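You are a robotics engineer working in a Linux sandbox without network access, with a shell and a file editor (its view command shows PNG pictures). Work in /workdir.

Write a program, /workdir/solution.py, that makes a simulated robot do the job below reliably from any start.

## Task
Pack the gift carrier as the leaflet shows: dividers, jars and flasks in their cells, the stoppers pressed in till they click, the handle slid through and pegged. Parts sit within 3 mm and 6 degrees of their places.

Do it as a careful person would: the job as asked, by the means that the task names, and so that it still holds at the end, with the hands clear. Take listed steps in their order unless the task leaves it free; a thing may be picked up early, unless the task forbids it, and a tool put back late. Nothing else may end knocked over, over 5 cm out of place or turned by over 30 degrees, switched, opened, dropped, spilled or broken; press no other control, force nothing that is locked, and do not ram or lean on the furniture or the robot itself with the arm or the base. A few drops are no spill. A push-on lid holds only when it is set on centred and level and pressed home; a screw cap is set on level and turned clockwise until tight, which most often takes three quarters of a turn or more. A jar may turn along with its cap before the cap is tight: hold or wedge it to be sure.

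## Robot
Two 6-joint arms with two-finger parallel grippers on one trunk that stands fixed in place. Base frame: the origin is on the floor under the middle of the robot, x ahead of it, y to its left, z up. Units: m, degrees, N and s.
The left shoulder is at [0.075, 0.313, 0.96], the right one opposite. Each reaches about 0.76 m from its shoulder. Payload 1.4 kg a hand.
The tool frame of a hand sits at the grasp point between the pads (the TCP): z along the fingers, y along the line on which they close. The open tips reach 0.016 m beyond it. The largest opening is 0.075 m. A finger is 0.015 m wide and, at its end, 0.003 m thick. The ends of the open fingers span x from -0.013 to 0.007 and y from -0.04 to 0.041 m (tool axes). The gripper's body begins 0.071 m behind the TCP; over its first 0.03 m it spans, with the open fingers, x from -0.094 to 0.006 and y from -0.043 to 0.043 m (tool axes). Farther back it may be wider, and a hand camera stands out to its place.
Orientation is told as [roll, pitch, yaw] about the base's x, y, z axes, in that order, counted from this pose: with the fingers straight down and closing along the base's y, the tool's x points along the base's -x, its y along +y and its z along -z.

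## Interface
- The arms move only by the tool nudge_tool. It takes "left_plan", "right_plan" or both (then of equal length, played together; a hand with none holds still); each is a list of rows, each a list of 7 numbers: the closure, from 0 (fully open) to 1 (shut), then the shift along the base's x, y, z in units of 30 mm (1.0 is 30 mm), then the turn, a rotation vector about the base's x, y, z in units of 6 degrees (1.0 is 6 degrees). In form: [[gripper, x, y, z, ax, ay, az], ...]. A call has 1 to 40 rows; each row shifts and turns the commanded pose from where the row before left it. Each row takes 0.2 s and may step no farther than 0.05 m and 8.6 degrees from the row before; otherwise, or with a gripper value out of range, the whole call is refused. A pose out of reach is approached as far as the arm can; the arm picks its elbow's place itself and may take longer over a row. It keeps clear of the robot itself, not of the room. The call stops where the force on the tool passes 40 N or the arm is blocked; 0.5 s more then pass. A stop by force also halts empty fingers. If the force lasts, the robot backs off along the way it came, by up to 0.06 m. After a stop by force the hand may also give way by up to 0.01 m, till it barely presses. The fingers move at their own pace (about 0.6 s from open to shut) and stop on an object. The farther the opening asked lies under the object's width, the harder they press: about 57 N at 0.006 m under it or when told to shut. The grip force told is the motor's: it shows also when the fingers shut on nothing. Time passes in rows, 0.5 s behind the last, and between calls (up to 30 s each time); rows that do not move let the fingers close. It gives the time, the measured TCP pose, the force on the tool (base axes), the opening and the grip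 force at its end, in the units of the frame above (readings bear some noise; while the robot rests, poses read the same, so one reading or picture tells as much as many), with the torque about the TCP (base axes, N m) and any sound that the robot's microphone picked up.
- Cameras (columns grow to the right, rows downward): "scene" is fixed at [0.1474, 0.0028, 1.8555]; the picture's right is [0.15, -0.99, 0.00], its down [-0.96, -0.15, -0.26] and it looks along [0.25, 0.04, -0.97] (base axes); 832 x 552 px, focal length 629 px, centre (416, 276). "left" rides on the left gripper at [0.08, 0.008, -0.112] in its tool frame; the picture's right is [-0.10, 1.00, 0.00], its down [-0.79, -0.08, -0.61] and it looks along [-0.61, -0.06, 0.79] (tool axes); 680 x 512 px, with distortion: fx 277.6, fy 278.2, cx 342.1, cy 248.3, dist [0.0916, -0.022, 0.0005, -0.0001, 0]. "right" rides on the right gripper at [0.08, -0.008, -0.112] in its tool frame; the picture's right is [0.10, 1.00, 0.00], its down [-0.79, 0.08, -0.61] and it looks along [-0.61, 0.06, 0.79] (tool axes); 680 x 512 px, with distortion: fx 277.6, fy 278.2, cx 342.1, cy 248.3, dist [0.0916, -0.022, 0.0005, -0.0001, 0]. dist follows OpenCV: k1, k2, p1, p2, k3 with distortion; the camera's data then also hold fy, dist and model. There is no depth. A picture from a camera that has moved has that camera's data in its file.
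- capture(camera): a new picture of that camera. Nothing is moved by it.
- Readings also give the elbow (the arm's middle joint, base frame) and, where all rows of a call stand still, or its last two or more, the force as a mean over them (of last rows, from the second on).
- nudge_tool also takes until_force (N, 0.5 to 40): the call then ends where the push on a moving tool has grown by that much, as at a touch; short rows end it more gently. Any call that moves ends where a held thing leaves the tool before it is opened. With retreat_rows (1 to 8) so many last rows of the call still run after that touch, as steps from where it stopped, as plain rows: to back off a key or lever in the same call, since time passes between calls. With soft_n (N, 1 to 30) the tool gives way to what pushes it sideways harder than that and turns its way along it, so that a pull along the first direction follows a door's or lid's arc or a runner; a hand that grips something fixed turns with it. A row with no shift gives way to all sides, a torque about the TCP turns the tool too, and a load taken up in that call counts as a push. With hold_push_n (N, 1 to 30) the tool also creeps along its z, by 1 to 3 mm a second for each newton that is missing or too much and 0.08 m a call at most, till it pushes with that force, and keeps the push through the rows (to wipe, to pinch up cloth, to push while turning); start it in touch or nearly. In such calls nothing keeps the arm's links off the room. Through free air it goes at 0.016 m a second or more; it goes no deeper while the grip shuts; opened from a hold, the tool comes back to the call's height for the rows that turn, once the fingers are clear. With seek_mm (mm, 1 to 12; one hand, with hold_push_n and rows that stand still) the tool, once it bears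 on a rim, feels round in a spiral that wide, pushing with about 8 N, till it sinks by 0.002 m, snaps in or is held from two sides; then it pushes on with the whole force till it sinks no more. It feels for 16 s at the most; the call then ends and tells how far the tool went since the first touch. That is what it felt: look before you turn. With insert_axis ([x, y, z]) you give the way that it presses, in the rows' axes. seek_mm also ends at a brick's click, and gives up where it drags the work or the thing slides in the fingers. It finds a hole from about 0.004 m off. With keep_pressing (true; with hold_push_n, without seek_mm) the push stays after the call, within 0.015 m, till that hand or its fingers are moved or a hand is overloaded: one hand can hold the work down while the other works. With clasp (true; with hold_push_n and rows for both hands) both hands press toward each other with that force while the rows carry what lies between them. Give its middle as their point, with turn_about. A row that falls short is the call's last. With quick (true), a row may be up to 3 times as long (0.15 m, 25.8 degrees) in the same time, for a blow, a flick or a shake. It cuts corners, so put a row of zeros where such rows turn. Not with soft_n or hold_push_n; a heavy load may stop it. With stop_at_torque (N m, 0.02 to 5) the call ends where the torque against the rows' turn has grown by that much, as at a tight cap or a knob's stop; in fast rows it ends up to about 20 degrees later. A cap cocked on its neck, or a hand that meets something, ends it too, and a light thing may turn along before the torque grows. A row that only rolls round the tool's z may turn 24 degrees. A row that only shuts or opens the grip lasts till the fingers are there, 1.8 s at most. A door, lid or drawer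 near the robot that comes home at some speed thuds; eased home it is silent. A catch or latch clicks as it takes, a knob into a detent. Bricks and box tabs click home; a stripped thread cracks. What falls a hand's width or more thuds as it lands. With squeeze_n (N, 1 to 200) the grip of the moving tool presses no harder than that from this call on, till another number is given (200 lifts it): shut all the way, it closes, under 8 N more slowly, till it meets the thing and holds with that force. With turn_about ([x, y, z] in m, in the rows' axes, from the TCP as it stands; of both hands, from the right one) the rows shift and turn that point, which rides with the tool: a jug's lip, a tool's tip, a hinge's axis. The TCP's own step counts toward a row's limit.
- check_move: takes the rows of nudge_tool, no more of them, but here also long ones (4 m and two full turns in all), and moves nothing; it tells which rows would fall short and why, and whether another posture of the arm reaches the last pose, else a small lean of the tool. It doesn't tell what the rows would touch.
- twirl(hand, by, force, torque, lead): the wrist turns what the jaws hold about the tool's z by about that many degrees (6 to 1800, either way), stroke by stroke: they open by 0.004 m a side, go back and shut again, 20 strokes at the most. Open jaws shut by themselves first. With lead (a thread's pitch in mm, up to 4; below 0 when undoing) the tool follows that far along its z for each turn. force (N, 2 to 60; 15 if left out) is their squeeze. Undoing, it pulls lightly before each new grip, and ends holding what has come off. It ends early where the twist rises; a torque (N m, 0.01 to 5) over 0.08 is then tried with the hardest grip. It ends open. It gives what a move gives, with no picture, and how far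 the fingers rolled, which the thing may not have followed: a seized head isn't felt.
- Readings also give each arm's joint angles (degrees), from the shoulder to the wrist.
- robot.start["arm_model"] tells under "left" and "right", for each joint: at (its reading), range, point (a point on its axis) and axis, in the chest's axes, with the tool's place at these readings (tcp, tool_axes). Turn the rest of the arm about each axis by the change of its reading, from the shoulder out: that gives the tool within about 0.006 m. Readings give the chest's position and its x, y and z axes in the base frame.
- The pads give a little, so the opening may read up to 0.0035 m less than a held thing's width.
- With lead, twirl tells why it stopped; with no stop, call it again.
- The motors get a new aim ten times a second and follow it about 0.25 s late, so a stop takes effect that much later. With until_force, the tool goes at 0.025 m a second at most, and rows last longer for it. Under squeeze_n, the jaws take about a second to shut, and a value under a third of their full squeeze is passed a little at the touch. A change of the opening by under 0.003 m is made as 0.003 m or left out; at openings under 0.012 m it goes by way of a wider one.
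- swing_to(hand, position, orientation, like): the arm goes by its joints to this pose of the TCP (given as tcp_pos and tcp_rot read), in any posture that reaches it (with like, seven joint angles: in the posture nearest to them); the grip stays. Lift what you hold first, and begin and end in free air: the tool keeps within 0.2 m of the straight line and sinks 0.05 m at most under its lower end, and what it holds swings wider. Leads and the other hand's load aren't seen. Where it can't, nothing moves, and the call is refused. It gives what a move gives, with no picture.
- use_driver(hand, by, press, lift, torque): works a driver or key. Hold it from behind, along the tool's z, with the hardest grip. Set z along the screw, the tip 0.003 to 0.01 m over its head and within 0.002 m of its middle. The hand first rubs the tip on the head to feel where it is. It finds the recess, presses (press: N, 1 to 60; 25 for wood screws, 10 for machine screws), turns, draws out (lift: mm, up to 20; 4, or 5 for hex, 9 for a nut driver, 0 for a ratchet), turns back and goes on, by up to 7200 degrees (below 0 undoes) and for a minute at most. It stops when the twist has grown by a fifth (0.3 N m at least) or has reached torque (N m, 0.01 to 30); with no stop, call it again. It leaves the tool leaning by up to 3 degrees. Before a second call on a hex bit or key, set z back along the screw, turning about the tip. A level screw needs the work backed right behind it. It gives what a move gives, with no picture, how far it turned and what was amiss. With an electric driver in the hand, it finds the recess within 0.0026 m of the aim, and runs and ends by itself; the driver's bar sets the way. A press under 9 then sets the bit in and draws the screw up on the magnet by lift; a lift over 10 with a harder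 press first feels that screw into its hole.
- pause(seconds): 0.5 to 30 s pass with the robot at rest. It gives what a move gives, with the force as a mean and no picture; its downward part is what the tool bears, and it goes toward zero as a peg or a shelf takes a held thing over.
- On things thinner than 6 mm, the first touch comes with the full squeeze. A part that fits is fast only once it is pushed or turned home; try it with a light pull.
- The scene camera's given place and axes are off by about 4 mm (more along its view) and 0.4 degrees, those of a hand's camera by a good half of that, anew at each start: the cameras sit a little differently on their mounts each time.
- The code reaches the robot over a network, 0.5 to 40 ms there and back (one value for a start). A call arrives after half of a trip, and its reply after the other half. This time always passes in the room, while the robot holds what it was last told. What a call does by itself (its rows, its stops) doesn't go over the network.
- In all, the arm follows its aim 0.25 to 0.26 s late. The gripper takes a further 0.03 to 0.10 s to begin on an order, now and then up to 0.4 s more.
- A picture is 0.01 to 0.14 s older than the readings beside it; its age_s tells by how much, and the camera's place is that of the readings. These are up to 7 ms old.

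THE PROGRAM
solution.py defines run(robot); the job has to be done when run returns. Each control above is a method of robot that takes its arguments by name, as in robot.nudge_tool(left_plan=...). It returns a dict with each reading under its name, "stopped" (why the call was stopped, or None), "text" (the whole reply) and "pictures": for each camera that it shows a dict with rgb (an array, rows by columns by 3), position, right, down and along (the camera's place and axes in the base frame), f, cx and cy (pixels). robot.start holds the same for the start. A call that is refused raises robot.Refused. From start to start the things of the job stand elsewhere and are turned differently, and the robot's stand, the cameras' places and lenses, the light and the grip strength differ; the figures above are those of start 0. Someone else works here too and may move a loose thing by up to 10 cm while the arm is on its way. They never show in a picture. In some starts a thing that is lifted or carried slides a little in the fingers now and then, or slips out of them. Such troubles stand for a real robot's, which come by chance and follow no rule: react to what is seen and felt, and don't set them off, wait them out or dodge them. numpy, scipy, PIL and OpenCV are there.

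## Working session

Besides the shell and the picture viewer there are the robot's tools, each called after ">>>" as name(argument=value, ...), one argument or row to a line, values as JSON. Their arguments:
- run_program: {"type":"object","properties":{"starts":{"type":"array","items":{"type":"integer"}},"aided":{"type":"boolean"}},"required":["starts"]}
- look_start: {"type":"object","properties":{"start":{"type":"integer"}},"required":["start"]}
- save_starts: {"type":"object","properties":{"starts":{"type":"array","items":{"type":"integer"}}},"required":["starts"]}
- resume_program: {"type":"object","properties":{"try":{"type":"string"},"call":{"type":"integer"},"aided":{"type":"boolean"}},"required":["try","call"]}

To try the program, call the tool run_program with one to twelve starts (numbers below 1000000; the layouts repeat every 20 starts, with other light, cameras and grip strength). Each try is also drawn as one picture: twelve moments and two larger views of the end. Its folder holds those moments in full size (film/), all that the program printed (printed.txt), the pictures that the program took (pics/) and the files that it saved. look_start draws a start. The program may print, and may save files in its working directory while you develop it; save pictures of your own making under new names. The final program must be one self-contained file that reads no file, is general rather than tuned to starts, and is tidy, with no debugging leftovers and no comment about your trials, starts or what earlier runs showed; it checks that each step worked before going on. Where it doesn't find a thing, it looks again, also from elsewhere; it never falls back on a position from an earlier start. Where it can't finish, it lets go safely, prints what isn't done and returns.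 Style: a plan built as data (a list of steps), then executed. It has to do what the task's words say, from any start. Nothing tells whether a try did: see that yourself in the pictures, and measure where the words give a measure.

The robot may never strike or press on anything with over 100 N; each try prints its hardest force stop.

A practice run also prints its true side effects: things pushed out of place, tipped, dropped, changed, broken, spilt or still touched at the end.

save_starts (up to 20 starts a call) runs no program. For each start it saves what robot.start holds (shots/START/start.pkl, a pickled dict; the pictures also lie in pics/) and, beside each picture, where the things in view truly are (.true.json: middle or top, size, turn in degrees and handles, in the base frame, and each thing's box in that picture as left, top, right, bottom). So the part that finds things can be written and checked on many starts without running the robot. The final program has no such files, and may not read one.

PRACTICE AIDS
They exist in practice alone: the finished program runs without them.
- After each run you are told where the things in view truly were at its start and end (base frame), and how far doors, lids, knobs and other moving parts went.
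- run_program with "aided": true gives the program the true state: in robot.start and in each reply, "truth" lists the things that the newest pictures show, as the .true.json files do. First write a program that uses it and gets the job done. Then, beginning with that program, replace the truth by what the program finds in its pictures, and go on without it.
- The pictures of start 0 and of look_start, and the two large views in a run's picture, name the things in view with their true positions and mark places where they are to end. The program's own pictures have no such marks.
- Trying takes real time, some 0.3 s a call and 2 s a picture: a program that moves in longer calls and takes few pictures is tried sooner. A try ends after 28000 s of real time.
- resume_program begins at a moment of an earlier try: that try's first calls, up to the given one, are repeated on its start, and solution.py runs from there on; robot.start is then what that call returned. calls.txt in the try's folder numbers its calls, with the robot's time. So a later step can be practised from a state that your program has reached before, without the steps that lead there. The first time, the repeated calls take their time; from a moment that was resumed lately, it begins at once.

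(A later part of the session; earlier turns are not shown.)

```bash
cd /workdir && cat src/f_fit.py src/g_calib.py
```

```text
# ---------------------------------------------------------------- matching outlines

def lab_image(view):
    if "lab" not in view.cache:
        smooth = cv2.GaussianBlur(view.rgb.astype(np.float32) / 255, (0, 0), 0.6)
        view.cache["lab"] = cv2.cvtColor(smooth, cv2.COLOR_RGB2Lab)
    return view.cache["lab"]


def in_sight(view, points, others):
    """Which points the view shows, with the robot and the solids `others` in the way."""
    seen = sample(view.free, np.round(view.project(points))) > 0
    if seen.any():
        seen[seen] = ~others.hides(points[seen], view.T[:3, 3])
    return seen


def edge_peaks(view, pixels, normals, reach):
    """The five strongest edges across each outline point: their offsets in pixels and strengths from 0 to 1."""
    offsets = np.arange(-reach - 1.5, reach + 1.6, 0.5)
    line = pixels[:, None] + normals[:, None] * offsets[:, None]
    aside = (normals[:, ::-1] * [-1.3, 1.3])[:, None]
    profile = sum(sample(lab_image(view), line + k * aside) for k in (-1, 0, 1)) / 3
    slope = norm(profile[:, 2:] - profile[:, :-2])
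    before, middle, after = slope[:, :-2], slope[:, 1:-1], slope[:, 2:]
    peak = (middle > before) & (middle >= after) & (sample(view.free, np.round(line[:, 2:-2])) > 0)
    where = offsets[2:-2] + 0.25 * (before - after) / np.minimum(before - 2 * middle + after, -1e-6) * peak
    strength = peak * middle ** 2 / (middle ** 2 + 2.5 ** 2)
    best = np.argsort(-strength, axis=1)[:, :5]
    return np.take_along_axis(where, best, 1).T, np.take_along_axis(strength, best, 1).T


def outline_terms(shape, T, view, others, reach):
    """How each seen outline point moves across its edge with the pose, and the edges found near it."""
    points, tangents, seen = shape.outline(carry(inverse(T), view.T[None, :3, 3])[0])
    points, tangents = carry(T, points[seen]), tangents[seen] @ T[:3, :3].T
    seen = in_sight(view, points, others + shape.opaque.at(T))
    seen &= np.abs(dot(unit(points - view.T[:3, 3]), tangents)) < 0.97
    points, tangents = points[seen], tangents[seen]
    pixels = view.project(points)
    normals = unit(view.project(points + 1e-4 * tangents) - pixels)[:, ::-1] * [-1, 1]
    by_shift = np.stack([dot((view.project(points + 1e-5 * axis) - pixels), normals) for axis in np.eye(3)], 1) / 1e-5
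    motion = np.c_[by_shift, np.cross(points - T[:3, 3], by_shift)]
    return motion.T, *edge_peaks(view, pixels, normals, reach)


class Match:
    """A pose, the share of its outline that lies on edges, the count of outline points and the pose's covariance."""

    def __init__(self, T, score=0.0, count=0, covariance=np.eye(6)):
        self.T, self.score, self.count, self.covariance = T, score, count, covariance


def freedom(shift, spin, R=np.eye(3)):
    """The ways in which a pose may be off: spreads in millimetres and degrees along and about the axes of R."""
    spreads = np.r_[np.broadcast_to(shift, 3) * MM, np.broadcast_to(spin, 3) * DEG]
    return (np.kron(np.eye(2), R) * spreads)[:, spreads > 0]


def fit(shape, T, views, ways, others=Solids(), reaches=(8, 3), seeds=400):
    """The pose near T at which the shape's outline lies best on the edges in the views."""
    start, total = T, np.zeros(ways.shape[1])
    draw = np.random.default_rng(0)
    for round_, reach in enumerate(reaches):
        terms = [outline_terms(shape, T, view, others, reach) for view in views]
        count = sum(motion.shape[1] for motion, _, _ in terms)
        if count < 8:
            return Match(start)
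        motion, where, strength = (np.hstack(part) for part in zip(*terms))
        motion, where, strength = ways.T @ motion, where[:, None], strength[:, None]
        share = min(1, 200 / count)

        def agreement(changes, blur):
            miss = where - changes @ motion
            return miss, strength * np.exp(-0.5 * (miss / blur) ** 2)

        changes = np.zeros((1, len(total)))
        if reach > 3:
            grid = np.arange(-2 * reach, 2 * reach + 1) / 2
            table = (strength * np.exp(-0.5 * ((where - grid[:, None]) / 1.3) ** 2)).max(axis=0)
            table[[0, -1]] = table.mean()
            drawn = draw.normal(size=(seeds, len(total))) * draw.uniform(0.2, 1.3, (seeds, 1)) / (1 + 2 * round_)
            cells = np.clip(2 * (drawn @ motion + reach) + 0.5, 0, len(grid) - 1).astype(int)
            changes = np.r_[changes, drawn[np.argsort(-table[cells, np.arange(count)].sum(axis=1))[:5]]]
        for blur in (2.0, 1.5, 1.2, 1.0, 1.0) if reach > 3 else (1.2, 1.0, 0.8, 0.8, 0.8):
            miss, weights = agreement(changes, blur)
            pull = np.sum(weights ** 2 * miss, axis=0) / (np.sum(weights ** 2, axis=0) + 1e-12)
            weighted = motion * (share / blur ** 2 * weights.max(axis=0))[:, None]
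            H = weighted @ motion.T + np.eye(len(total))
            changes = changes + np.linalg.solve(H, weighted @ pull[..., None] - (total + changes)[..., None])[..., 0]
        scores = agreement(changes, 1.0)[1].max(axis=0).mean(axis=-1)
        best = np.argmax(share * count * scores - 0.5 * dot(total + changes, total + changes))
        total = total + changes[best]
        T = stepped(start, ways @ total)
    return Match(T, scores[best], count, ways @ np.linalg.inv(H[best]) @ ways.T)


# ---------------------------------------------------------------- calibration

ERROR_MEAN = np.r_[np.zeros(6), np.array([0, 0.04, 0.04, 0.6, 1.4, 0]) * DEG, np.zeros(12)]
ERROR_SPREAD = np.r_[np.array([2, 1.5, 1.5, 3, 2, 3]) * DEG, np.array([0.001, 0.02, 0.04, 0.2, 0.3, 0.001]) * DEG,
                     np.repeat([2 * MM, 0.25 * DEG, 1 * MM, 0.03 * DEG], 3)]
TRUNK_SPREAD = np.repeat([40 * MM, 2 * DEG], 3)
JOINT_PLAY = np.array([0.08, 0.04, 0.05, 0.1, 0.12, 0.15]) * DEG


def feature_tracks(views):
    """Points seen in three views or more: the view, the track and the place in the picture of each sighting."""
    sift = cv2.SIFT_create(1400, contrastThreshold=0.02, enable_precise_upscale=True)
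    places, looks = [], []
    for view in views:
        keys, look = sift.detectAndCompute(cv2.cvtColor(view.rgb, cv2.COLOR_RGB2GRAY), view.free)
        places.append(view.normalised([key.pt for key in keys]))
        looks.append(np.sqrt(look / look.sum(axis=1, keepdims=True)))
    first = np.cumsum([0] + [len(p) for p in places])
    pairs = []
    for i, j in itertools.combinations(range(len(views)), 2):
        alike = looks[i] @ looks[j].T
        a = np.arange(len(alike))
        b = alike.argmax(axis=1)
        mutual, best = alike.argmax(axis=0)[b] == a, alike[a, b]
        alike[a, b] = 0
        plane = unit(np.cross(views[j].T[:3, 3] - views[i].T[:3, 3], views[i].rays(places[i])))
        good = mutual & (1 - best < 0.58 * (1 - alike.max(axis=1)))
        good &= np.abs(np.sum(plane * views[j].rays(places[j][b]), -1)) < 0.2
        a, b = a[good], b[good]
        if len(a) < 14:
            continue
        _, agree = cv2.findEssentialMat(places[i][a], places[j][b], np.eye(3), cv2.RANSAC, 0.99, 1 / 280)
        if agree is not None and agree.sum() >= 12 and agree.mean() > 0.5:
            pairs.append(np.c_[a + first[i], b + first[j]][agree[:, 0] > 0])
    pairs = np.concatenate(pairs)
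    graph = sparse.coo_matrix((np.ones(len(pairs)), pairs.T), shape=(first[-1], first[-1]))
    track = connected_components(graph, directed=False)[1]
    seen_in = np.repeat(np.arange(len(views)), np.diff(first))
    count = np.bincount(track)
    distinct = np.bincount(np.unique(np.c_[track, seen_in], axis=0)[:, 0])
    keep = ((count >= 3) & (count == distinct))[track]
    return seen_in[keep], np.unique(track[keep], return_inverse=True)[1], np.concatenate(places)[keep]


def triangulate(cameras, seen_in, track, places):
    rays = unit(np.einsum("nij,nj->ni", cameras[seen_in, :3, :3], np.c_[places, np.ones(len(places))]))
    across = np.eye(3) - rays[:, :, None] * rays[:, None]
    A, b = np.zeros((track.max() + 1, 3, 3)), np.zeros((track.max() + 1, 3, 1))
    np.add.at(A, track, across)
    np.add.at(b, track, across @ cameras[seen_in, :3, 3:])
    return np.linalg.solve(A + 1e-6 * np.eye(3), b)[..., 0]


def camera_jacobian(chain, read):
    """How the camera's pose changes with each of the arm's errors."""
    q = chain.true_angles(read)
    tool, points, axes = chain.frames(q)
    lens = (tool @ chain.mount)[:3, 3]
    joints = np.r_[np.cross(axes, lens - points).T, axes.T]
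    stand = np.eye(6)
    stand[:3, 3:] = np.cross(np.eye(3), chain.stand[:3, :3] @ lens).T
    own = np.c_[joints, joints * chain.weight(q), np.kron(np.eye(2), tool[:3, :3])]
    return np.c_[np.kron(np.eye(2), chain.stand[:3, :3]) @ own, stand]


def camera_seat(chain, views):
    """What the sight of its own open fingers tells of a camera's seat, as a mean and a covariance."""
    own = [copy.copy(view) for view in views if view.hands[view.name][1] > OPEN - 2 * MM]
    for view in own:
        view.T = chain.given_mount
        view.cover([])
    lever = np.eye(6)
    lever[:3, 3:] = np.cross(np.eye(3), chain.given_mount[:3, 3]).T
    match = fit(finger_outline(OPEN), np.eye(4), own, np.linalg.inv(lever) @ freedom(2.3, 0.25), reaches=(12, 5, 3), seeds=1500)
    seat = step_to(chain.given_mount, inverse(match.T) @ chain.given_mount)
    return seat, lever @ match.covariance @ lever.T + np.diag(np.repeat([0.3 * MM, 0.05 * DEG], 3) ** 2)


def calibrate(chains, views, seats):
    """Bundle adjustment of the views under the arms' kinematics.

    `seats` holds for each arm what the sight of its own fingers tells of its camera's seat, as a mean
    and a covariance. Sets the arms' errors and the views' poses, and returns the points.
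    """
    seen_in, track, places = feature_tracks(views)
    focal = np.array([view.focal[0] for view in views])[seen_in]
    given = np.array([view.T for view in views])
    cameras = given.copy()
    n, m = 6 * len(views) + 48, len(places)
    slot = {side: slice(n - 48 + 24 * k, n - 24 + 24 * k) for k, side in enumerate(chains)}
    mean = np.tile(ERROR_MEAN, 2)
    prior = np.diag(np.tile(ERROR_SPREAD, 2) ** 2) + np.kron(np.ones((2, 2)), np.diag(np.r_[np.zeros(18), TRUNK_SPREAD ** 2]))
    for k, side in enumerate(chains):
        seat = slice(24 * k + 12, 24 * k + 18)
        mean[seat], prior[seat, seat] = seats[side]
    information = np.linalg.inv(prior)
    for round_, scale in enumerate([30, 30, 20, 10, 10, 5, 5, 3, 2, 2, 1, 1, 0.7, 0.7, 0.5, 0.5, 0.5, 0.5]):
        if round_ in (0, 3, 6, 10):
            points = triangulate(cameras, seen_in, track, places)
        offset = points[track] - cameras[seen_in, :3, 3]
        local = np.einsum("nji,nj->ni", cameras[seen_in, :3, :3], offset)
        depth = np.maximum(local[:, 2:], 0.05)
        miss = (local[:, :2] / depth - places) * focal[:, None]
        trust = (local[:, 2] > 0.05) / np.sqrt(1 + (norm(miss) / scale) ** 2) / max(0.4, scale / 4)
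        lens = np.concatenate([np.eye(2) + np.zeros((m, 1, 1)), -(local[:, :2] / depth)[..., None]], 2)
        by_point = (lens * (focal * trust / depth[:, 0])[:, None, None]) @ np.swapaxes(cameras[seen_in, :3, :3], 1, 2)
        by_camera = np.concatenate([-by_point, np.cross(by_point, offset[:, None])], 2)
        Jp = sparse.bsr_matrix((by_point, track, np.arange(m + 1)), shape=(2 * m, 3 * len(points))).tocsr()
        Jc = sparse.bsr_matrix((by_camera, seen_in, np.arange(m + 1)), shape=(2 * m, n)).tocsr()
        residual = (miss * trust[:, None]).ravel()
        blocks = (Jp.T @ Jp + sparse.identity(3 * len(points))).tobsr((3, 3))
        blocks.data = np.linalg.inv(blocks.data)
        mixed = Jc.T @ Jp
        H = (Jc.T @ Jc - mixed @ blocks @ mixed.T).toarray()
        g = Jc.T @ residual - mixed @ (blocks @ (Jp.T @ residual))
        for i, view in enumerate(views):
            J = np.eye(6, n, 6 * i)
            if view.name in chains:
                chain = chains[view.name]
                J[:, slot[view.name]] = -camera_jacobian(chain, view.hands[view.name][0])
                play = J[:, slot[view.name]][:, :6] * JOINT_PLAY
                spread = play @ play.T + np.diag(np.repeat([0.15 * MM, 0.03 * DEG], 3) ** 2)
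                expected = chain.camera(view.hands[view.name][0])
            else:
                spread, expected = np.diag(np.repeat([5 * MM, 0.4 * DEG], 3) ** 2), given[i]
            weighted = J.T @ np.linalg.inv(spread)
            H += weighted @ J
            g += weighted @ step_to(expected, cameras[i])
        H[-48:, -48:] += information
        g[-48:] += information @ (np.concatenate([chain.errors for chain in chains.values()]) - mean)
        change = -np.linalg.solve(H, g)
        points = points - (blocks @ (Jp.T @ residual + mixed.T @ change)).reshape(-1, 3)
        cameras = stepped(cameras, change[:-48].reshape(-1, 6))
        for side, chain in chains.items():
            chain.errors = chain.errors + change[slot[side]]
    for view, T in zip(views, cameras):
        view.T = T
    good = norm(miss) < 1
    sure = (np.bincount(track, good) >= 3) & (np.trace(blocks.data, axis1=1, axis2=2) < (4 * MM) ** 2)
    return points[sure], np.bincount(seen_in, good, len(views))
```

```bash
cd /workdir && cat src/h_arm.py src/i_rig.py src/j_find.py
```

```text
# ---------------------------------------------------------------- moving an arm

ROOM = 20 * MM
JOINT_COST = np.array([0.45, 0.4, 0.3, 0.2, 0.17, 0.12])


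class Arm:
    """An arm with its hand. `goal` is the true pose that it is sent to, and `lead` what its soft joints need on top."""

    def __init__(self, rig, side):
        self.rig, self.side = rig, side
        self.chain = Chain(rig.reply, side)
        self.body = hand_solids(side)
        self.aim, self.lead = self.read, np.zeros(6)
        self.closure = 0.0
        self.held, self.grip = None, None
        self.offsets = []

    def reading(self, name):
        return self.rig.reply[f"{self.side}_{name}"]

    @property
    def read(self):
        return pose(Rotation.from_euler("xyz", self.reading("tcp_rot"), degrees=True).as_matrix() @ DOWN, self.reading("tcp_pos"))

    @property
    def q(self):
        return self.chain.true_angles(self.read)

    @property
    def T(self):
        return self.chain.place(self.q)

    @property
    def goal(self):
        return self.chain.place(self.chain.true_angles(stepped(self.aim, -self.lead)))

    @property
    def opening(self):
        return self.reading("opening")

    def links(self, q):
        """Both ends and the radius of the upper arm, the forearm and the two parts of the wrist."""
        _, points, axes = self.chain.frames(q)
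        shoulder, elbow, bend, wrist = np.moveaxis(points[..., 1:5, :], -2, 0)
        across = axes[..., 4, :]
        ends = [(shoulder, elbow), (elbow, bend), (bend, wrist + 0.05 * across), (wrist, wrist + 0.07 * across)]
        return [(*np.moveaxis(carry(self.chain.stand, np.stack(pair, -2)), -2, 0), radius)
                for pair, radius in zip(ends, (0.05, 0.048, 0.042, 0.038))]

    def solids(self, q):
        fingers = sum((box((back, front), (s * self.opening / 2 / MM, s * (self.opening / 2 / MM + thick)), (z, ahead))
                       for (ahead, *_), (z, front, back, thick) in zip(FINGER, FINGER[1:]) for s in (1, -1)), Solids())
        return sum((rod(*link) for link in self.links(q)), (self.body + fingers).at(self.chain.place(q)))

    def pieces(self, T, opening):
        """The hand, its camera and the arm as convex sets of points, for what they cover in a picture."""
        hand = [carry(T, piece) for piece in finger_pieces(opening) + self.body.skins(0.02)]
        return hand + [rod(*link).skins(0.04)[0] for link in self.links(self.chain.solve(T))]

    def clearance(self, q, solids, opening, load=()):
        """How much room the arm has at each of a stack of joint angles; `load` are points that ride with the tool."""
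        balls, radii = hand_balls(self.side, opening)
        load = np.reshape(load, (-1, 3))
        points, radii = [carry(self.chain.place(q), np.r_[balls, load])], [radii, np.zeros(len(load))]
        for (a, b, radius), count in zip(self.links(q)[1:], (7, 3, 3)):
            points.append(np.linspace(a, b, count, axis=-2))
            radii.append(np.full(count, radius))
        return solids.gap(np.concatenate(points, -2), np.concatenate(radii)).min(axis=-1)

    def send(self, aims, rest=0, **options):
        """Commands a run of poses, as they are read, and tells why the call was stopped, if it was."""
        aims = np.array([self.aim, *aims] + [[self.aim, *aims][-1]] * rest)
        rows = np.c_[np.full(len(aims) - 1, self.closure), step_to(aims[:-1], aims[1:]) / np.repeat([30 * MM, 6 * DEG], 3)]
        for first in range(0, len(rows), 40):
            self.rig.reply = self.rig.robot.nudge_tool(**{f"{self.side}_plan": rows[first:first + 40].tolist()}, **options)
            self.aim = aims[min(first + 40, len(rows))]
            stopped = self.rig.reply["stopped"] or ("out of reach" if "out of reach" in self.rig.reply["text"] else None)
            if stopped:
                self.aim = self.read
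                self.lead = np.zeros(6)
                return stopped
        return None

    def paced(self, poses, pace):
        """Poses along a finely sampled path, one for each row, that start and end gently."""
        steps = step_to(poses[:-1], poses[1:])
        along = np.r_[0, np.cumsum(np.maximum(norm(steps[:, :3]), 0.3 * norm(steps[:, 3:])) + 1e-9)]
        count = int(along[-1] / pace + 1.9)
        speeds = np.minimum(1, 0.4 * np.minimum(np.arange(count) + 1, count - np.arange(count)))
        while along[-1] / speeds.sum() * speeds.max() > pace:
            speeds = np.insert(speeds, len(speeds) // 2, min(1, speeds.max() + 0.2))
        at = np.interp(np.cumsum(speeds) / speeds.sum() * along[-1], along, np.arange(len(along)))
        whole = np.minimum(at.astype(int), len(steps) - 1)
        return list(stepped(poses[whole], steps[whole] * (at - whole)[:, None]))

    def line(self, *targets, pace=12 * MM, rest=1, **options):
        """Moves the tool in straight lines through true poses."""
        aims = []
        for a, b in zip((self.goal, *targets), targets):
            q = self.chain.solve(stepped(a, step_to(a, b) * np.linspace(0, 1, 12)[:, None]))
            if self.chain.slack(q).min() <= -2 * DEG:
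                raise Trouble("the way leads out of reach")
            aims += self.paced(stepped(self.chain.as_read(q), self.lead), pace)
        return self.send(aims, rest, **options)

    def settle(self, target, point=np.zeros(3), within=0.8 * MM, tries=6):
        """Brings a point that rides with the tool to where it is with the tool at the target."""
        stopped = self.line(target, rest=2)
        for attempt in range(tries):
            T = self.T
            miss, spin = (carry(target, point[None]) - carry(T, point[None]))[0], step_to(T, target)[3:]
            if stopped or (norm(miss) < within and norm(spin) < 1.2 * DEG):
                break
            spin = spin * (norm(spin) > 0.8 * DEG)
            change = np.r_[miss - np.cross(spin, T[:3, :3] @ point), spin] * (1 if attempt == 0 else 0.7)
            self.lead = self.lead + change
            if norm(self.lead[:3]) > 30 * MM:
                raise Trouble("the hand does not get to its place")
            stopped = self.send([stepped(self.aim, change / 2), stepped(self.aim, change)], rest=1)
        return stopped

    def open_to(self, opening):
        self.closure = float(np.clip(1 - opening / OPEN, 0, 1))
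        return self.send([], rest=2)

    def route(self, goal, solids, opening):
        """Joint angles to pass on a free way to the goal, found in a lazily checked road map."""
        load = carry(self.grip, self.held.kind.skin) if self.held else ()
        ends = np.array([self.q, goal])
        places, spare = self.chain.place(ends), self.clearance(ends, solids, opening, load) - 1 * MM

        def lean(q):
            return angle_between((self.chain.place(q) @ self.grip)[..., :3, 2], EZ) if self.held and self.held.kind.filled else 0 * q[..., 0]

        def free(q):
            apart = step_to(places[:, None], self.chain.place(q))
            need = np.min(spare[:, None] + 0.2 * norm(apart[..., :3]) + 0.015 * norm(apart[..., 3:]), axis=0)
            return (self.clearance(q, solids, opening, load) > np.minimum(need, ROOM)) & (lean(q) < lean(ends).max() + 12 * DEG)

        for spread in (0, 0.25, 0.45, 0.8):
            draw = self.rig.draw
            blend = np.clip(draw.uniform(-0.5, 1.5, (1500 if spread else 0, 1)), 0, 1)
            nodes = ends[0] + blend * (goal - ends[0]) + spread * draw.normal(size=(len(blend), 6)) * draw.uniform(size=blend.shape)
            nodes = nodes[(self.chain.slack(nodes) > 3 * DEG) & (lean(nodes) < lean(ends).max() + 8 * DEG)][:300]
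            nodes = np.r_[ends, nodes[free(nodes)][:70]] if len(nodes) else ends
            length = norm((nodes[:, None] - nodes) * JOINT_COST)
            cost, checked = length + 0.03, set()
            for _ in range(250):
                before = dijkstra(cost, indices=1, return_predecessors=True)[1]
                if before[0] < 0:
                    break
                path = [0]
                while path[-1] != 1:
                    path.append(before[path[-1]])
                for a, b in zip(path, path[1:]):
                    if (a, b) not in checked and not free(np.linspace(nodes[a], nodes[b], int(length[a, b] / 0.007) + 3)).all():
                        cost[a, b] = cost[b, a] = 0
                        break
                    checked.add((a, b))
                else:
                    return nodes[path]
        raise Trouble(f"no free way for the {self.side} arm")

    def travel(self, goal, opening=None, rest=2):
        """Goes to true joint angles round all that is known to stand in the way, setting the opening meanwhile."""
        widest = max(self.opening, opening or 0)
        path = self.route(goal, self.rig.obstacles(self), widest)
        if opening is not None:
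            self.closure = 1 - opening / OPEN
        self.lead = self.lead * bool(self.held)
        aims = []
        for a, b in zip(path, path[1:]):
            poses = stepped(self.chain.as_read(np.linspace(a, b, 40)), self.lead)
            aims += self.paced(poses if aims else np.r_[self.aim[None], poses[1:]], (28 if self.held else 40) * MM)
        stopped = self.send(aims, rest)
        if stopped:
            raise Trouble(f"the {self.side} arm was stopped on its way: {stopped}")


# ---------------------------------------------------------------- the robot in its room

STATIONS = np.array([
    [37, -89, 77, 94, -6, 37], [35, -55, 44, 93, -35, -105], [62, -80, 93, 85, -36, -79], [37, -111, 125, 76, -54, -98],
    [-28, -148, 96, 87, 30, 58], [-43, -108, 114, 41, -4, -95], [-14, -97, 90, 85, -2, -26], [-10, -73, 68, 91, 9, -38],
    [-34, -57, 45, 86, 9, -101], [-39, -58, 48, 88, 2, 107], [-34, -77, 92, 77, 63, 98], [34, -72, 67, 75, -3, 104]]) * DEG
TRUNK = box((-400, 145), (-420, 420), (0, 925)) + box((-400, 120), (-120, 120), (0, 1100))
UNSEEN_ROOM = box((-400, 2000), (-2000, 2000), (0, 945)) + box((610, 2000), (-2000, 2000), (0, 1100))


class Rig:
    """The robot with what it knows of its surroundings."""

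    def __init__(self, robot):
        self.robot, self.reply = robot, robot.start
        self.draw = np.random.default_rng(0)
        self.arms = {side: Arm(self, side) for side in SIDES}
        self.room = UNSEEN_ROOM
        self.things = []
        self.overhead = None

    def other(self, arm):
        return next(each for each in self.arms.values() if each is not arm)

    def obstacles(self, arm):
        other = self.other(arm)
        return sum((thing.solids for thing in self.things if thing is not arm.held), TRUNK + self.room + other.solids(other.q))

    def station(self, arm, number=0):
        """Joint angles from which a hand's camera sees the table; the first of them is out of the way."""
        s = SIDES[arm.side]
        return STATIONS[number] * [s, 1, 1, 1, s, s]

    def look(self, name):
        view = View(name, self.robot.capture(camera=name)["pictures"][name],
                    {side: (arm.read, arm.opening) for side, arm in self.arms.items()})
        if name in self.arms:
            arm = self.arms[name]
            read = view.T @ inverse(arm.chain.given_mount)
            arm.offsets.append(step_to(read, arm.read))
            view.hands[name] = stepped(read, np.median(arm.offsets, axis=0)), arm.opening
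            view.T = arm.chain.camera(view.hands[name][0])
        elif self.overhead is not None:
            view.T = self.overhead
        self.mask(view)
        return view

    def mask(self, view):
        pieces = []
        for side, arm in self.arms.items():
            read, opening = view.hands[side]
            if side == view.name:
                pieces += arm.pieces(view.T @ inverse(arm.chain.mount), opening)[:-6]
            else:
                pieces += arm.pieces(arm.chain.place(arm.chain.true_angles(read)), opening)
        view.cover(pieces)

    def tour(self):
        """Pictures of the table from all stations of both arms and from above."""
        views = []
        for arm in self.arms.values():
            arm.travel(self.station(arm), OPEN)
        for arm in self.arms.values():
            for number in [*range(1, len(STATIONS)), 0]:
                arm.travel(self.station(arm, number), OPEN if number % 2 == 0 else 0.0)
                views.append(self.look(arm.side))
        return views + [self.look("scene")]


# ---------------------------------------------------------------- finding things

CELL = 3 * MM
AREA = np.stack(np.meshgrid(np.arange(0.15, 0.78, CELL), np.arange(-0.72, 0.78, CELL), 0.0, indexing="ij"), -1)[:, :, 0]


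def cell_of(point):
    return tuple(np.clip(np.round((point - AREA[0, 0])[:2] / CELL).astype(int), 0, np.array(AREA.shape[:2]) - 1))


def likeness(view, pixels, tint):
    """How well the colour at the pixels suits a tint, from 0 to 1."""
    if "tones" not in view.cache:
        lightness, a, b = np.moveaxis(lab_image(view), -1, 0)
        hue = np.arctan2(b, a) / np.float32(DEG)
        wood = (np.abs(hue - WOOD[0]) < WOOD[1]) & (np.hypot(a, b) > 25) & (view.free > 0)
        view.cache["tones"] = np.dstack([hue, (lightness + 16) / (np.percentile(lightness[wood], 80) + 16 if wood.sum() > 500 else 78)])
    tones = sample(view.cache["tones"], np.round(pixels))
    return np.exp(-0.5 * (((tones[..., 0] - tint[0]) / tint[1]) ** 2 + ((tones[..., 1] - tint[2]) / tint[3]) ** 2))


def tint_map(views, tint, points):
    """How well the views agree that a tint is at each of the points; the nearer a view, the more it counts."""
    total, count = 0.0, 0.3
    for view in views:
        pixels = view.project(points)
        sight = view.T[:3, 3] - points
        weight = sample(view.free, np.round(pixels)) * np.maximum(sight[..., 2], 0) * view.focal[0] / 1000 / dot(sight, sight)
        total, count = total + weight * likeness(view, pixels, tint), count + weight
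    return np.float32(total / count)


def spots_of(mark, votes, yaws):
    """Where a mark that lies about the origin covers votes and has none round it: how well, the place and the yaw."""
    reach = int(norm(mark.halves).max() / CELL) + 6
    span = np.stack(np.meshgrid(*[np.arange(-reach, reach + 1) * CELL] * 2, 0.0, indexing="ij"), -1)[:, :, 0]
    found = []
    for yaw in yaws * DEG:
        gap = mark.gap(span @ turn(yaw * EZ))
        inside, around = gap < CELL / 2, (gap > CELL) & (gap < 5 * CELL)
        response = cv2.filter2D(votes, -1, np.float32(inside / inside.sum() - around / around.sum()))
        peaks = (response == cv2.dilate(response, np.ones((7, 7)))) & (response > 0.07)
        found += zip(response[peaks], AREA[peaks], itertools.repeat(yaw))
    return found


def find_board(shape, side, views, green):
    """A board is an oblong with the table's green all round it, on its own side of the robot."""
    found = spots_of(Solids(np.eye(4), shape.solids.halves[0], [False]), 1 - green, np.arange(-114, -65, 2))
    _, place, yaw = max((spot for spot in found if spot[1][1] * side > 0), key=lambda spot: spot[0])
    T = pose(turn(yaw * EZ), place + BOARD * EZ)
    return fit(shape, T, views, freedom((4, 4, 8), (0.7, 0.7, 1.2)), reaches=(16, 10, 6, 3, 2), seeds=1200)


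def levelling(boards):
    """The small motion that lays the boards level at their height."""
    corners = np.concatenate([carry(T, np.c_[oblong((-0.1, 0.1), (-0.1, 0.1)), np.zeros(4)]) for T in boards])
    middle = corners.mean(axis=0)
    normal = np.linalg.svd(corners - middle)[2][2]
    R = turn(np.cross(normal * np.sign(normal[2]), EZ))
    return pose(R, np.r_[middle[:2], BOARD] - R @ middle)


def best_views(kind, T, views, others, most):
    """The views that show most of a thing, and largest."""
    points = carry(T, kind.skin[::len(kind.skin) // 14])
    worth = np.array([in_sight(view, points, others).mean() * view.focal[0] / norm(view.T[:3, 3] - points.mean(axis=0))
                      for view in views])
    return [views[k] for k in np.argsort(-worth)[:most] if worth[k] > 0.2 * worth.max()]


def leeway(kind, T, shift, lift, tilt, yaw):
    """How a thing at rest may differ from pose T: in place, height, tilt and yaw, in millimetres and degrees."""
    ways = freedom((shift, shift, lift), (tilt, tilt, yaw))
    if kind.round:
        ways[3:] -= np.outer(T[:3, 2], T[:3, 2] @ ways[3:])
    ways[:3] += np.cross(T[:3, :3] @ kind.middle, ways[3:].T).T
    return ways


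def guesses(kind, views, ground, allowed, known):
    """Groups of rough poses, one for each spot that the colours suggest for a kind, the best first.

    `ground` is the height under each cell of the area, `allowed` marks the cells where things may be, and what
    the solids `known` take up in the views is left out.
    """
    views, pieces = [copy.copy(view) for view in views], known.skins(1)
    for view in views:
        view.cover(view.pieces + pieces)
    found = []
    for rest in kind.rests:
        centre = carry(rest, kind.centre[None])[0]
        points = AREA + (ground + centre[2])[..., None] * EZ
        votes = tint_map(views, kind.tint, points)
        if centre[2] < 40 * MM:
            votes = np.where(ground < BOARD, 0.6 * votes + 0.4 * (1 - tint_map(views, GREEN, points)), votes)
        yaws = np.arange(-180, 0, 4) if not kind.round else np.arange(0, 180, 45 if abs(rest[2, 2]) < 0.9 else 180)
        found += [spot for spot in spots_of(kind.mark.at(moved(rest, -centre)), votes, yaws) if allowed[cell_of(spot[1])]]
    found.sort(key=lambda spot: -spot[0])
    while found:
        _, place, yaw = found[0]
        found = [spot for spot in found if norm(spot[1] - place) > kind.radius / 4 + 6 * MM
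                 or not kind.round and abs(np.sin(spot[2] - yaw)) > 0.15]
        yield [pose(turn(each * EZ), place + ground[cell_of(place)] * EZ) @ moved(rest, -carry(rest, kind.centre[None])[0] * [1, 1, 0])
               for rest in kind.rests
               for each in (np.arange(12) * 30 * DEG if kind.round and abs(rest[2, 2]) < 0.9 else [yaw])]


def best_of(kind, poses, views, others):
    """The best match that is reached from some rough poses of one thing."""
    size = kind.radius / MM
    views = best_views(kind, poses[0], views, others, 10)
    rough = [fit(kind.shape, T, views[:5], leeway(kind, T, min(2 + size / 8, 7), 1.5, 150 / size, 12 if kind.round else 3),
                 others, reaches=(14, 6) if size > 30 else (8,)) for T in poses]
    fine = [fit(kind.shape, match.T, views, leeway(kind, match.T, 2, 2, 200 / size, 200 / size), others, reaches=(5, 3, 2))
            for match in sorted(rough, key=lambda match: -match.score)[:3]]
    return max(fine, key=lambda match: match.score)
```

```bash
cd /workdir && cat dev.py rec.py fake.py solution.py t14.py t17.py t21.py; rm -f cal16.pkl cal16b.pkl
```

```text
import pickle,time
from sol import *
from mont import mont
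np.set_printoptions(precision=2,suppress=True,linewidth=200)
def rpy(r,p,y): return Rotation.from_euler('xyz',[r,p,y],degrees=True).as_matrix()@DOWN
U=np.array([1000]*3+[1/DEG]*3)
def loadlog(path):
    D=pickle.load(open(path,'rb')); chains={h:Chain(D['start'],h) for h in SIDES}; V=[]
    for l in D['log']:
        h=l['cam']
        if h=='scene': v=View(h,l['pic'])
        else:
            v=View(h,l['pic'],None,l['read'][h+'_opening'])
            v.read=pose(v.T[:3,:3]@chains[h].given_mount[:3,:3].T,l['read'][h+'_tcp_pos'])
        v.tag=l['tag']; v.all=l['read']; V.append(v)
    return D,chains,V
def ortho(v,T,xr,yr,s=8,grid=10,gamma=0.8):
    """picture of the plane z=0 of frame T; x to the right, y up (mm)"""
    xs=np.arange(xr[0],xr[1],1/s)+.5/s; ys=np.arange(yr[1],yr[0],-1/s)-.5/s
    P=np.stack([*np.meshgrid(xs,ys),np.zeros((len(ys),len(xs)))],-1)*MM
    uv=v.project(P@T[:3,:3].T+T[:3,3]).astype(np.float32)
    im=cv2.remap(v.rgb,uv,None,cv2.INTER_CUBIC); im=(255*(im/255.)**gamma).astype(np.uint8)
    o=im.copy()
    for x in np.arange(np.ceil(xr[0]/grid)*grid,xr[1],grid):
        u=int((x-xr[0])*s); cv2.line(o,(u,0),(u,len(ys)),(0,255,255),1); cv2.putText(im,'%d'%x,(u+1,len(ys)-3),0,.35,(255,255,255),1)
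    for y in np.arange(np.ceil(yr[0]/grid)*grid,yr[1],grid):
        u=int((yr[1]-y)*s); cv2.line(o,(0,u),(len(xs),u),(0,255,255),1); cv2.putText(im,'%d'%y,(1,u-1),0,.35,(255,255,255),1)
    return cv2.addWeighted(im,.75,o,.25,0)
def plane(T,o,x,y): return T@pose(np.stack([x,y,np.cross(x,y)],1),np.array(o)*MM)
def tpose(t):
    c=np.array(t['centre']); c[2]=t['foot_top_z'][0]; return pose(turn(EZ*t['yaw']*DEG),c)
def overlay(v,items,s=3,pad=15,others=Solids(),crop=True,flip=True,gamma=.8,box_=None):
    P=[]
    for sh,T in items:
        p,t,seen=sh.outline(carry(inverse(T),v.T[None,:3,3])[0]); p=carry(T,p[seen]); p=p[in_sight(v,p,others+sh.opaque.at(T))]; P.append(v.project(p))
    A=np.concatenate(P)
    lo,hi=(np.maximum(A.min(0)-pad,0).astype(int),np.minimum(A.max(0)+pad,v.size).astype(int)) if len(A) and crop else (np.array([0,0]),v.size)
    if box_ is not None: s=min(box_/(hi-lo).max(),8)
    im=cv2.resize(v.rgb[lo[1]:hi[1],lo[0]:hi[0]],None,fx=s,fy=s,interpolation=cv2.INTER_CUBIC); im=(255*(im/255.)**gamma).astype(np.uint8)
    for k,p in enumerate(P):
        for u in ((p-lo+.5)*s-.5): cv2.circle(im,tuple((u*16).astype(int)),14,[(0,255,255),(255,255,255),(0,255,0),(255,0,255),(80,120,255)][k%5],-1,cv2.LINE_AA,4)
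    return im[::-1,::-1] if flip and v.name!='scene' else im
def fitdims(make,d0,insts,V,free=None,iters=(5,3,2,2,2),vs=(.5,.12),verbose=True,others=None,centres=None):
    """joint fit of dimensions, instance poses (list of [T,ways]) and small view corrections; make(d)-> shape or list of shapes per instance"""
    d=dict(d0); keys=free or list(d); insts=[[T,w] for T,w in insts]; VT=[v.T.copy() for v in V]
    ofs=np.cumsum([len(keys)]+[w.shape[1] for _,w in insts]); n=ofs[-1]+6*len(V); tot=np.zeros(n)
    if centres is not None: tot[ofs[-1]:]=np.concatenate([step_to(c,v.T)/np.repeat([vs[0]*MM,vs[1]*DEG],3) for c,v in zip(centres,V)])
    mk=lambda d:(lambda s:s if isinstance(s,list) else [s]*len(insts))(make(d))
    for reach in iters:
        S=mk(d); SS=[]
        for k in keys:
            e=dict(d); e[k]+=1e-4; SS.append(mk(e))
        Js=[];Wh=[];St=[]
        for vi,v in enumerate(V):
            for ii,(T,w) in enumerate(insts):
                eye=carry(inverse(T),v.T[None,:3,3])[0]; p,t,seen=S[ii].outline(eye); P=carry(T,p); t=t@T[:3,:3].T
                oth=sum([S[j].opaque.at(insts[j][0]) for j in range(len(insts))],others or Solids())
                seen&=in_sight(v,P,oth)&(abs(np.sum(unit(P-v.T[:3,3])*t,-1))<.97)
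                if seen.sum()<5: continue
                P=P[seen]; px=v.project(P); nr=unit(v.project(P+1e-4*t[seen])-px)[:,::-1]*[-1,1]
                B=np.stack([np.sum((v.project(P+1e-5*a)-px)*nr,-1) for a in np.eye(3)],1)/1e-5
                J=np.zeros((len(P),n))
                for k,s2 in enumerate(SS):
                    p2=s2[ii].outline(eye)[0]
                    if len(p2)==len(p): J[:,k]=np.sum((carry(T,p2)[seen]-P)*B,1)/1e-4*2
                J[:,ofs[ii]:ofs[ii+1]]=np.c_[B,np.cross(P-T[:3,3],B)]@w
                J[:,ofs[-1]+6*vi:ofs[-1]+6*vi+6]=-np.c_[B*vs[0]*MM,np.cross(P-v.T[:3,3],B)*vs[1]*DEG]
                a,b=edge_peaks(v,px,nr,reach); Js.append(J.astype(np.float32));Wh.append(a);St.append(b)
        J=np.concatenate(Js);Wh=np.concatenate(Wh);St=np.concatenate(St); x=np.zeros(n)
        for blur in np.linspace(reach/2,max(.7,reach/4),5):
            miss=Wh-(J@x)[:,None]; w=St*np.exp(-.5*(miss/blur)**2); pull=(w**2*miss).sum(1)/((w**2).sum(1)+1e-12); Wt=J.T*(w.max(1)*.5/blur**2)
            H=Wt@J+np.eye(n); x+=np.linalg.solve(H,Wt@pull-tot-x)
        tot+=x
        for k,key in enumerate(keys): d[key]+=2*x[k]
        for ii in range(len(insts)): insts[ii][0]=stepped(insts[ii][0],insts[ii][1]@x[ofs[ii]:ofs[ii+1]])
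        for vi,v in enumerate(V): v.T=stepped(v.T,x[ofs[-1]+6*vi:][:6]*np.repeat([vs[0]*MM,vs[1]*DEG],3))
    sd=np.sqrt(np.diag(np.linalg.inv(H)))
    if verbose: print('score %.2f n %d'%(w.max(1).mean(),len(w)),' '.join('%s=%.2f(%.2f)'%(k,d[k],2*sd[i]) for i,k in enumerate(keys)))
    return d,[i[0] for i in insts]
def bestviews(V,P,n,k=2,oth=Solids(),span=None):
    sc=[]
    for v in V:
        if v.name=='scene': sc.append(0);continue
        d=v.T[:3,3]-P; pts=P[None] if span is None else span
        sc.append(in_sight(v,pts,oth).all()*max(unit(d)@n,0)/norm(d))
    return np.argsort(sc)[::-1][:k]
def orthos(V,P,xr,yr,k=2,s=8,grid=10,oth=Solids()):
    c=carry(P,np.array([[np.mean(xr),np.mean(yr),0],[xr[0]*.8+xr[1]*.2,np.mean(yr),0],[xr[0]*.2+xr[1]*.8,np.mean(yr),0]])*MM)
    out=[]
    for i in bestviews(V,c[0],P[:3,2],k,oth,c):
        im=ortho(V[i],P,xr,yr,s=s,grid=grid); cv2.putText(im,'v%d'%i,(40,15),0,.5,(255,255,255),1); out.append(im)
    return out
def truth(n):
    import json
    out={}
    for c in('left','right','scene'):
        for t in json.load(open(f'/workdir/shots/{n}/pics/000_{c}.true.json'))['things']: out[(t['name'],tuple(t['centre']))]=t
    return list(out.values())
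import glob
class Still:
    def __init__(s,start): s.start=start
def unpack(views):
    for v in views: v.rgb=cv2.imdecode(v.rgb,1); v.cache={}
    return views
def pack(views):
    out=[]
    for v in views:
        v=copy.copy(v); v.rgb=cv2.imencode('.png',v.rgb)[1]; v.free=None; v.cache={}; out.append(v)
    return out
def survey(n):
    D=pickle.load(open(sorted(glob.glob(f'/workdir/runs/00[789]_start{n}/survey.pkl'))[-1],'rb')); rig=Rig(Still(D['start'])); V=unpack(D['views'])
    for v in V: rig.mask(v)
    return rig,V
def calibrated(n,name='cal'):
    rig,V,extra=pickle.load(open(f'/workdir/data/{name}{n}.pkl','rb')); unpack(V)
    for v in V: rig.mask(v)
    return rig,V,extra
SH={'gift':CARRIER,'long':LONG_DIVIDER,'short':SHORT_DIVIDER,'carrier handle':HANDLE,'jar':JAR,'brandy':FLASK,'stopper':STOPPER,'peg':PEG}
HT={'gift':172,'long':56,'short':56,'carrier handle':18,'jar':96,'brandy':115,'stopper':27,'peg':40}
def kname(t):
    n=t['name']
    return {'gift carrier':'carrier','long card divider':'long divider','short card divider':'short divider','carrier handle':'handle','brandy flask':'flask','flask stopper':'stopper','handle peg':'peg'}.get(n,n.replace('small ',''))
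"""development only: counts and logs the calls"""
import pickle,time,numpy as np
class Rec:
    def __init__(s,robot,n=0): s.robot=robot; s.start=robot.start; s.Refused=robot.Refused; s.n=n; s.log=[]; s.truth=robot.start.get('truth')
    def __getattr__(s,k):
        if k.startswith('__'): raise AttributeError(k)
        f=getattr(s.robot,k)
        def g(**a):
            r=f(**a); s.n+=1
            if r.get('truth'): s.truth=r['truth']
            s.log.append((k,a,{x:y for x,y in r.items() if x!='pictures'})); return r
        return g
"""development only: a robot that follows its rows exactly"""
from dev import *
class Fake:
    Refused=RuntimeError
    def __init__(s,n):
        s.start=pickle.load(open(f'/workdir/shots/{n}/start.pkl','rb')); s.r={k:v for k,v in s.start.items()}; s.r['stopped']=None; s.n=0
        s.T={h:pose(rpy(*s.r[h+'_tcp_rot']),s.r[h+'_tcp_pos']) for h in SIDES}; s.ch={h:Chain(s.start,h) for h in SIDES}
    def nudge_tool(s,**k):
        s.r=dict(s.r); s.n+=1
        for h in SIDES:
            rows=k.get(h+'_plan')
            if not rows: continue
            assert 1<=len(rows)<=40
            for r in rows:
                d=np.array(r[1:])*np.repeat([.03,6*DEG],3); assert norm(d[:3])<.05 and norm(d[3:])<8.6*DEG and 0<=r[0]<=1,r
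                s.T[h]=stepped(s.T[h],d); c=s.ch[h]
                if c.slack(c.angles(s.T[h])+c.errors[:6])<-1*DEG: print('FAKE: out of range',c.angles(s.T[h])/DEG)
            s.r['time']+=.2*len(rows)+.5
            s.r[h+'_tcp_pos']=s.T[h][:3,3].tolist(); s.r[h+'_tcp_rot']=Rotation.from_matrix(s.T[h][:3,:3]@DOWN.T).as_euler('xyz',degrees=True).tolist(); s.r[h+'_opening']=OPEN*(1-r[0])
        return s.r
    def capture(s,camera):
        p=dict(s.start['pictures'][camera])
        if camera in s.T:
            C=s.T[camera]@s.ch[camera].given_mount; p.update(position=C[:3,3],right=C[:3,0],down=C[:3,1],along=C[:3,2])
        return dict(pictures={camera:p})
if __name__=='__main__':
    f=Fake(0); rig=Rig(f); t=time.time(); V=rig.tour(); print(time.time()-t,f.n,f.r['time'])
import sys; sys.path.insert(0,'/workdir')
from dev import *
from rec import Rec
def run(robot):
    r=Rec(robot); rig=Rig(r); t=time.time()
    views=rig.tour(); print('tour',time.time()-t,rig.reply['time'])
    for v in views: v.rgb=cv2.imencode('.png',v.rgb)[1]; v.free=None
    pickle.dump(dict(start={k:v for k,v in robot.start.items() if k!='pictures'},views=views,log=r.log),open('survey.pkl','wb'))
    return
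    arm=rig.arms['left']; L=[]
    car=[t for t in robot.start['truth'] if 'gift' in t['name']][0]; print(car)
    for p,R in (([.345,.10,.80],rpy(0,0,0)),([.345,.10,.80],rpy(0,-25,-60))):
        arm.closure=1.
        arm.line(pose(R,np.array(p)+[0,0,.2]),pace=.04); arm.line(pose(R,p),pace=.03)
        print(arm.line(pose(R,np.array(p)-[0,0,.04]),pace=.004,until_force=8),rig.reply['left_tcp_pos'])
        for d in [[0,0,-2]]*7+[[1.5,0,0]]*2+[[-1.5,0,0]]*4+[[1.5,0,0]]*2+[[0,1.5,0]]*2+[[0,-1.5,0]]*4+[[0,1.5,0]]*2+[[0,0,2]]*7:
            if d[2]<0 and norm(np.array(rig.reply['left_ft_force']))>29: continue
            st=arm.send([moved(arm.aim,np.array(d)*MM)],rest=3)
            L.append((arm.aim,arm.read,rig.reply['left_ft_force'],rig.reply['left_torque'],rig.reply.get('left_mean force')))
            print(d,st,step_to(arm.read,arm.aim)*U,np.array(arm.read[:3,3]*1000),L[-1][2:])
        arm.line(pose(R,np.array(p)+[0,0,.2]),pace=.03)
    pickle.dump(L,open('L.pkl','wb'))
from dev import *
import sys
for n in map(int,sys.argv[1:]):
    rig,V=survey(n); t=time.time(); chains={h:a.chain for h,a in rig.arms.items()}
    seats={h:camera_seat(chains[h],[v for v in V if v.name==h]) for h in SIDES}; t1=time.time()
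    for h in SIDES: chains[h].errors=ERROR_MEAN.copy(); chains[h].errors[12:18]=seats[h][0]
    for v in V[:-1]: v.T=chains[v.name].camera(v.hands[v.name][0]); rig.mask(v)
    pts,cnt=calibrate(chains,V,seats)
    print(n,'t %.1f %.1f'%(t1-t,time.time()-t1),len(pts),cnt.astype(int))
    for h in SIDES:
        r=np.array([step_to(chains[h].camera(v.hands[h][0]),v.T)*U for v in V if v.name==h])
        print('  ',h[0],chains[h].errors[:6]/DEG,seats[h][0]*U,(chains[h].errors[12:18]-seats[h][0])*U,'res %.2f %.2f'%(np.sqrt((r[:,:3]**2).sum(1).mean()),np.sqrt((r[:,3:]**2).sum(1).mean())))
    pickle.dump((rig,pack(V),pts),open(f'data/cal{n}.pkl','wb'))
from dev import *
import sys
SH={'gift':CARRIER,'long':LONG_DIVIDER,'short':SHORT_DIVIDER,'carrier handle':HANDLE,'jar':JAR,'brandy':FLASK,'stopper':STOPPER,'peg':PEG}
H={'gift':172,'long':56,'short':56,'carrier handle':18,'jar':96,'brandy':115,'stopper':27,'peg':40}
for n in map(int,sys.argv[1:]):
    rig,V,pts=calibrated(n); t=time.time()
    g=greenness(V,BOARD); B=[find_board(s,k,V,g).T for s,k in((GLASS_BOARD,1),(CARD_BOARD,-1))]
    G=levelling(B); B=[G@b for b in B]; pts=carry(G,pts)
    for v in V: v.T=G@v.T
    for a in rig.arms.values(): a.chain.errors[18:]=step_to(np.eye(4),G@a.chain.stand)
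    tr=truth(n); ld=tpose([t for t in tr if 'long' in t['name']][0]); ld[2,3]=BOARD
    # truth -> my frame
    A=pose(turn(EZ*heading(B[1][:3,0])),np.r_[B[1][:2,3],BOARD])@pose(p=[0,.11,0])@inverse(ld)
    oth=GLASS_BOARD.solids.at(B[0])+CARD_BOARD.solids.at(B[1]); R=[]
    for t in tr:
        k=[k for k in SH if k in t['name']][0]; c=carry(A,np.array([t['centre']]))[0]; Ts=[]
        if t['tilt']<3 or k in('gift','long','short','carrier handle'): Ts=[turn(EZ*t['yaw']*DEG)]
        elif t['tilt']>177: Ts=[turn(EX*np.pi)]
        else: Ts=[turn(EZ*a*DEG)@turn(EY*t['tilt']*DEG) for a in range(0,360,30)]
        Ts=[pose(r,c-r[:,2]*H[k]/2*MM) for r in Ts]; R.append([k,t,Ts])
    for rnd in range(2):
        for i,(k,t,Ts,*_) in enumerate(R):
            o=sum((SH[r[0]].opaque.at(r[2][0]) for j,r in enumerate(R) if j!=i and len(r[2])==1),oth); W=[v for v in V if sample(v.free,np.round(v.project(carry(Ts[0],EZ[None]*H[k]/2*MM))))[0]]
            ms=[fit(SH[k],T,W,freedom((3,3,2),(3,3,2) if k in('gift','long','short','carrier handle') and t['tilt']>2 else (.5,.5,2) if k in('gift','long','short','carrier handle') else (8,8,0) if len(Ts)>1 else (1,1,0),T[:3,:3]),o,reaches=(10,5,3) if rnd==0 else (4,2)) for T in Ts]
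            m=max(ms,key=lambda m:m.score); R[i][2]=[m.T]; R[i][3:]=[m.score,m.count]
    print(n,' '.join('%s:%d/%.2f/%.0f'%(k[:4],t['tilt'],s,1000*norm(carry(Ts[0],EZ[None]*H[k]/2*MM)[0]-carry(A,np.array([t['centre']]))[0])) for k,t,Ts,s,c in R),flush=True)
    pickle.dump((rig,pack(V),dict(pts=pts,boards=B,ref=[(k,t,Ts[0],s) for k,t,Ts,s,c in R])),open(f'data/lev{n}.pkl','wb'))
from dev import *
import sys
BERTH={'long divider':[(1,0,110,0)],'short divider':[(1,0,60,0),(1,0,12,0)],'stopper':[(0,x,-100,.5) for x in(-88,0,88)],'peg':[(1,x,-100,2) for x in(-35,35)]}
ORDER=['carrier','long divider','short divider','handle','ajvar jar','plum butter jar','apricot jar','flask','peg','stopper']
for n in map(int,sys.argv[1:]):
    rig,V,X=calibrated(n,'lev'); ref=X['ref']; B=X['boards']; t0=time.time()
    bs=GLASS_BOARD.solids.at(B[0])+CARD_BOARD.solids.at(B[1]); ground=np.where(bs.gap(AREA+(BOARD-5*MM)*EZ)<0,BOARD,TABLE); oth=Solids()
    out=[]; x0=min(B[0][0,3],B[1][0,3])-.16; x1=max(B[0][0,3],B[1][0,3])+.2
    allowed=(AREA[...,0]>x0)&(AREA[...,0]<x1)
    for name in ORDER:
        kind=KINDS[name]; t1=time.time(); mine=[T for k,t,T,s in ref if kname(t)==name]; r=[]; got=0
        def note(m,tag=''):
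            global got,oth
            e=min(kind.shape.solids.at(T).gap(carry(m.T,kind.skin)).max() for T in mine)*1000
            if tag and m.score<.45: return
            r.append(tag+('%.2f'%(m.score))+('' if e<2.5 else '!%.0f'%e))
            if e<7: got+=1; oth=oth+kind.shape.opaque.at(m.T)
        for b,*p in BERTH.get(name,[]): note(best_of(kind,[B[b]@pose(p=np.array(p)*MM)],V,oth+bs),'b')
        if got<len(mine):
            k=0
            for P in guesses(kind,V,ground,allowed,oth):
                P=[T for T in P if np.percentile((oth+bs).gap(carry(T,kind.core)),25)>-.5*MM]
                if not P: continue
                note(best_of(kind,P,V,oth+bs)); k+=1
                if got==len(mine) or k>10: break
        out.append(name[:4]+':'+','.join(r)+('' if got==len(mine) else ' MISS'))
    print(n,'%.0fs'%(time.time()-t0),*out,flush=True)
```

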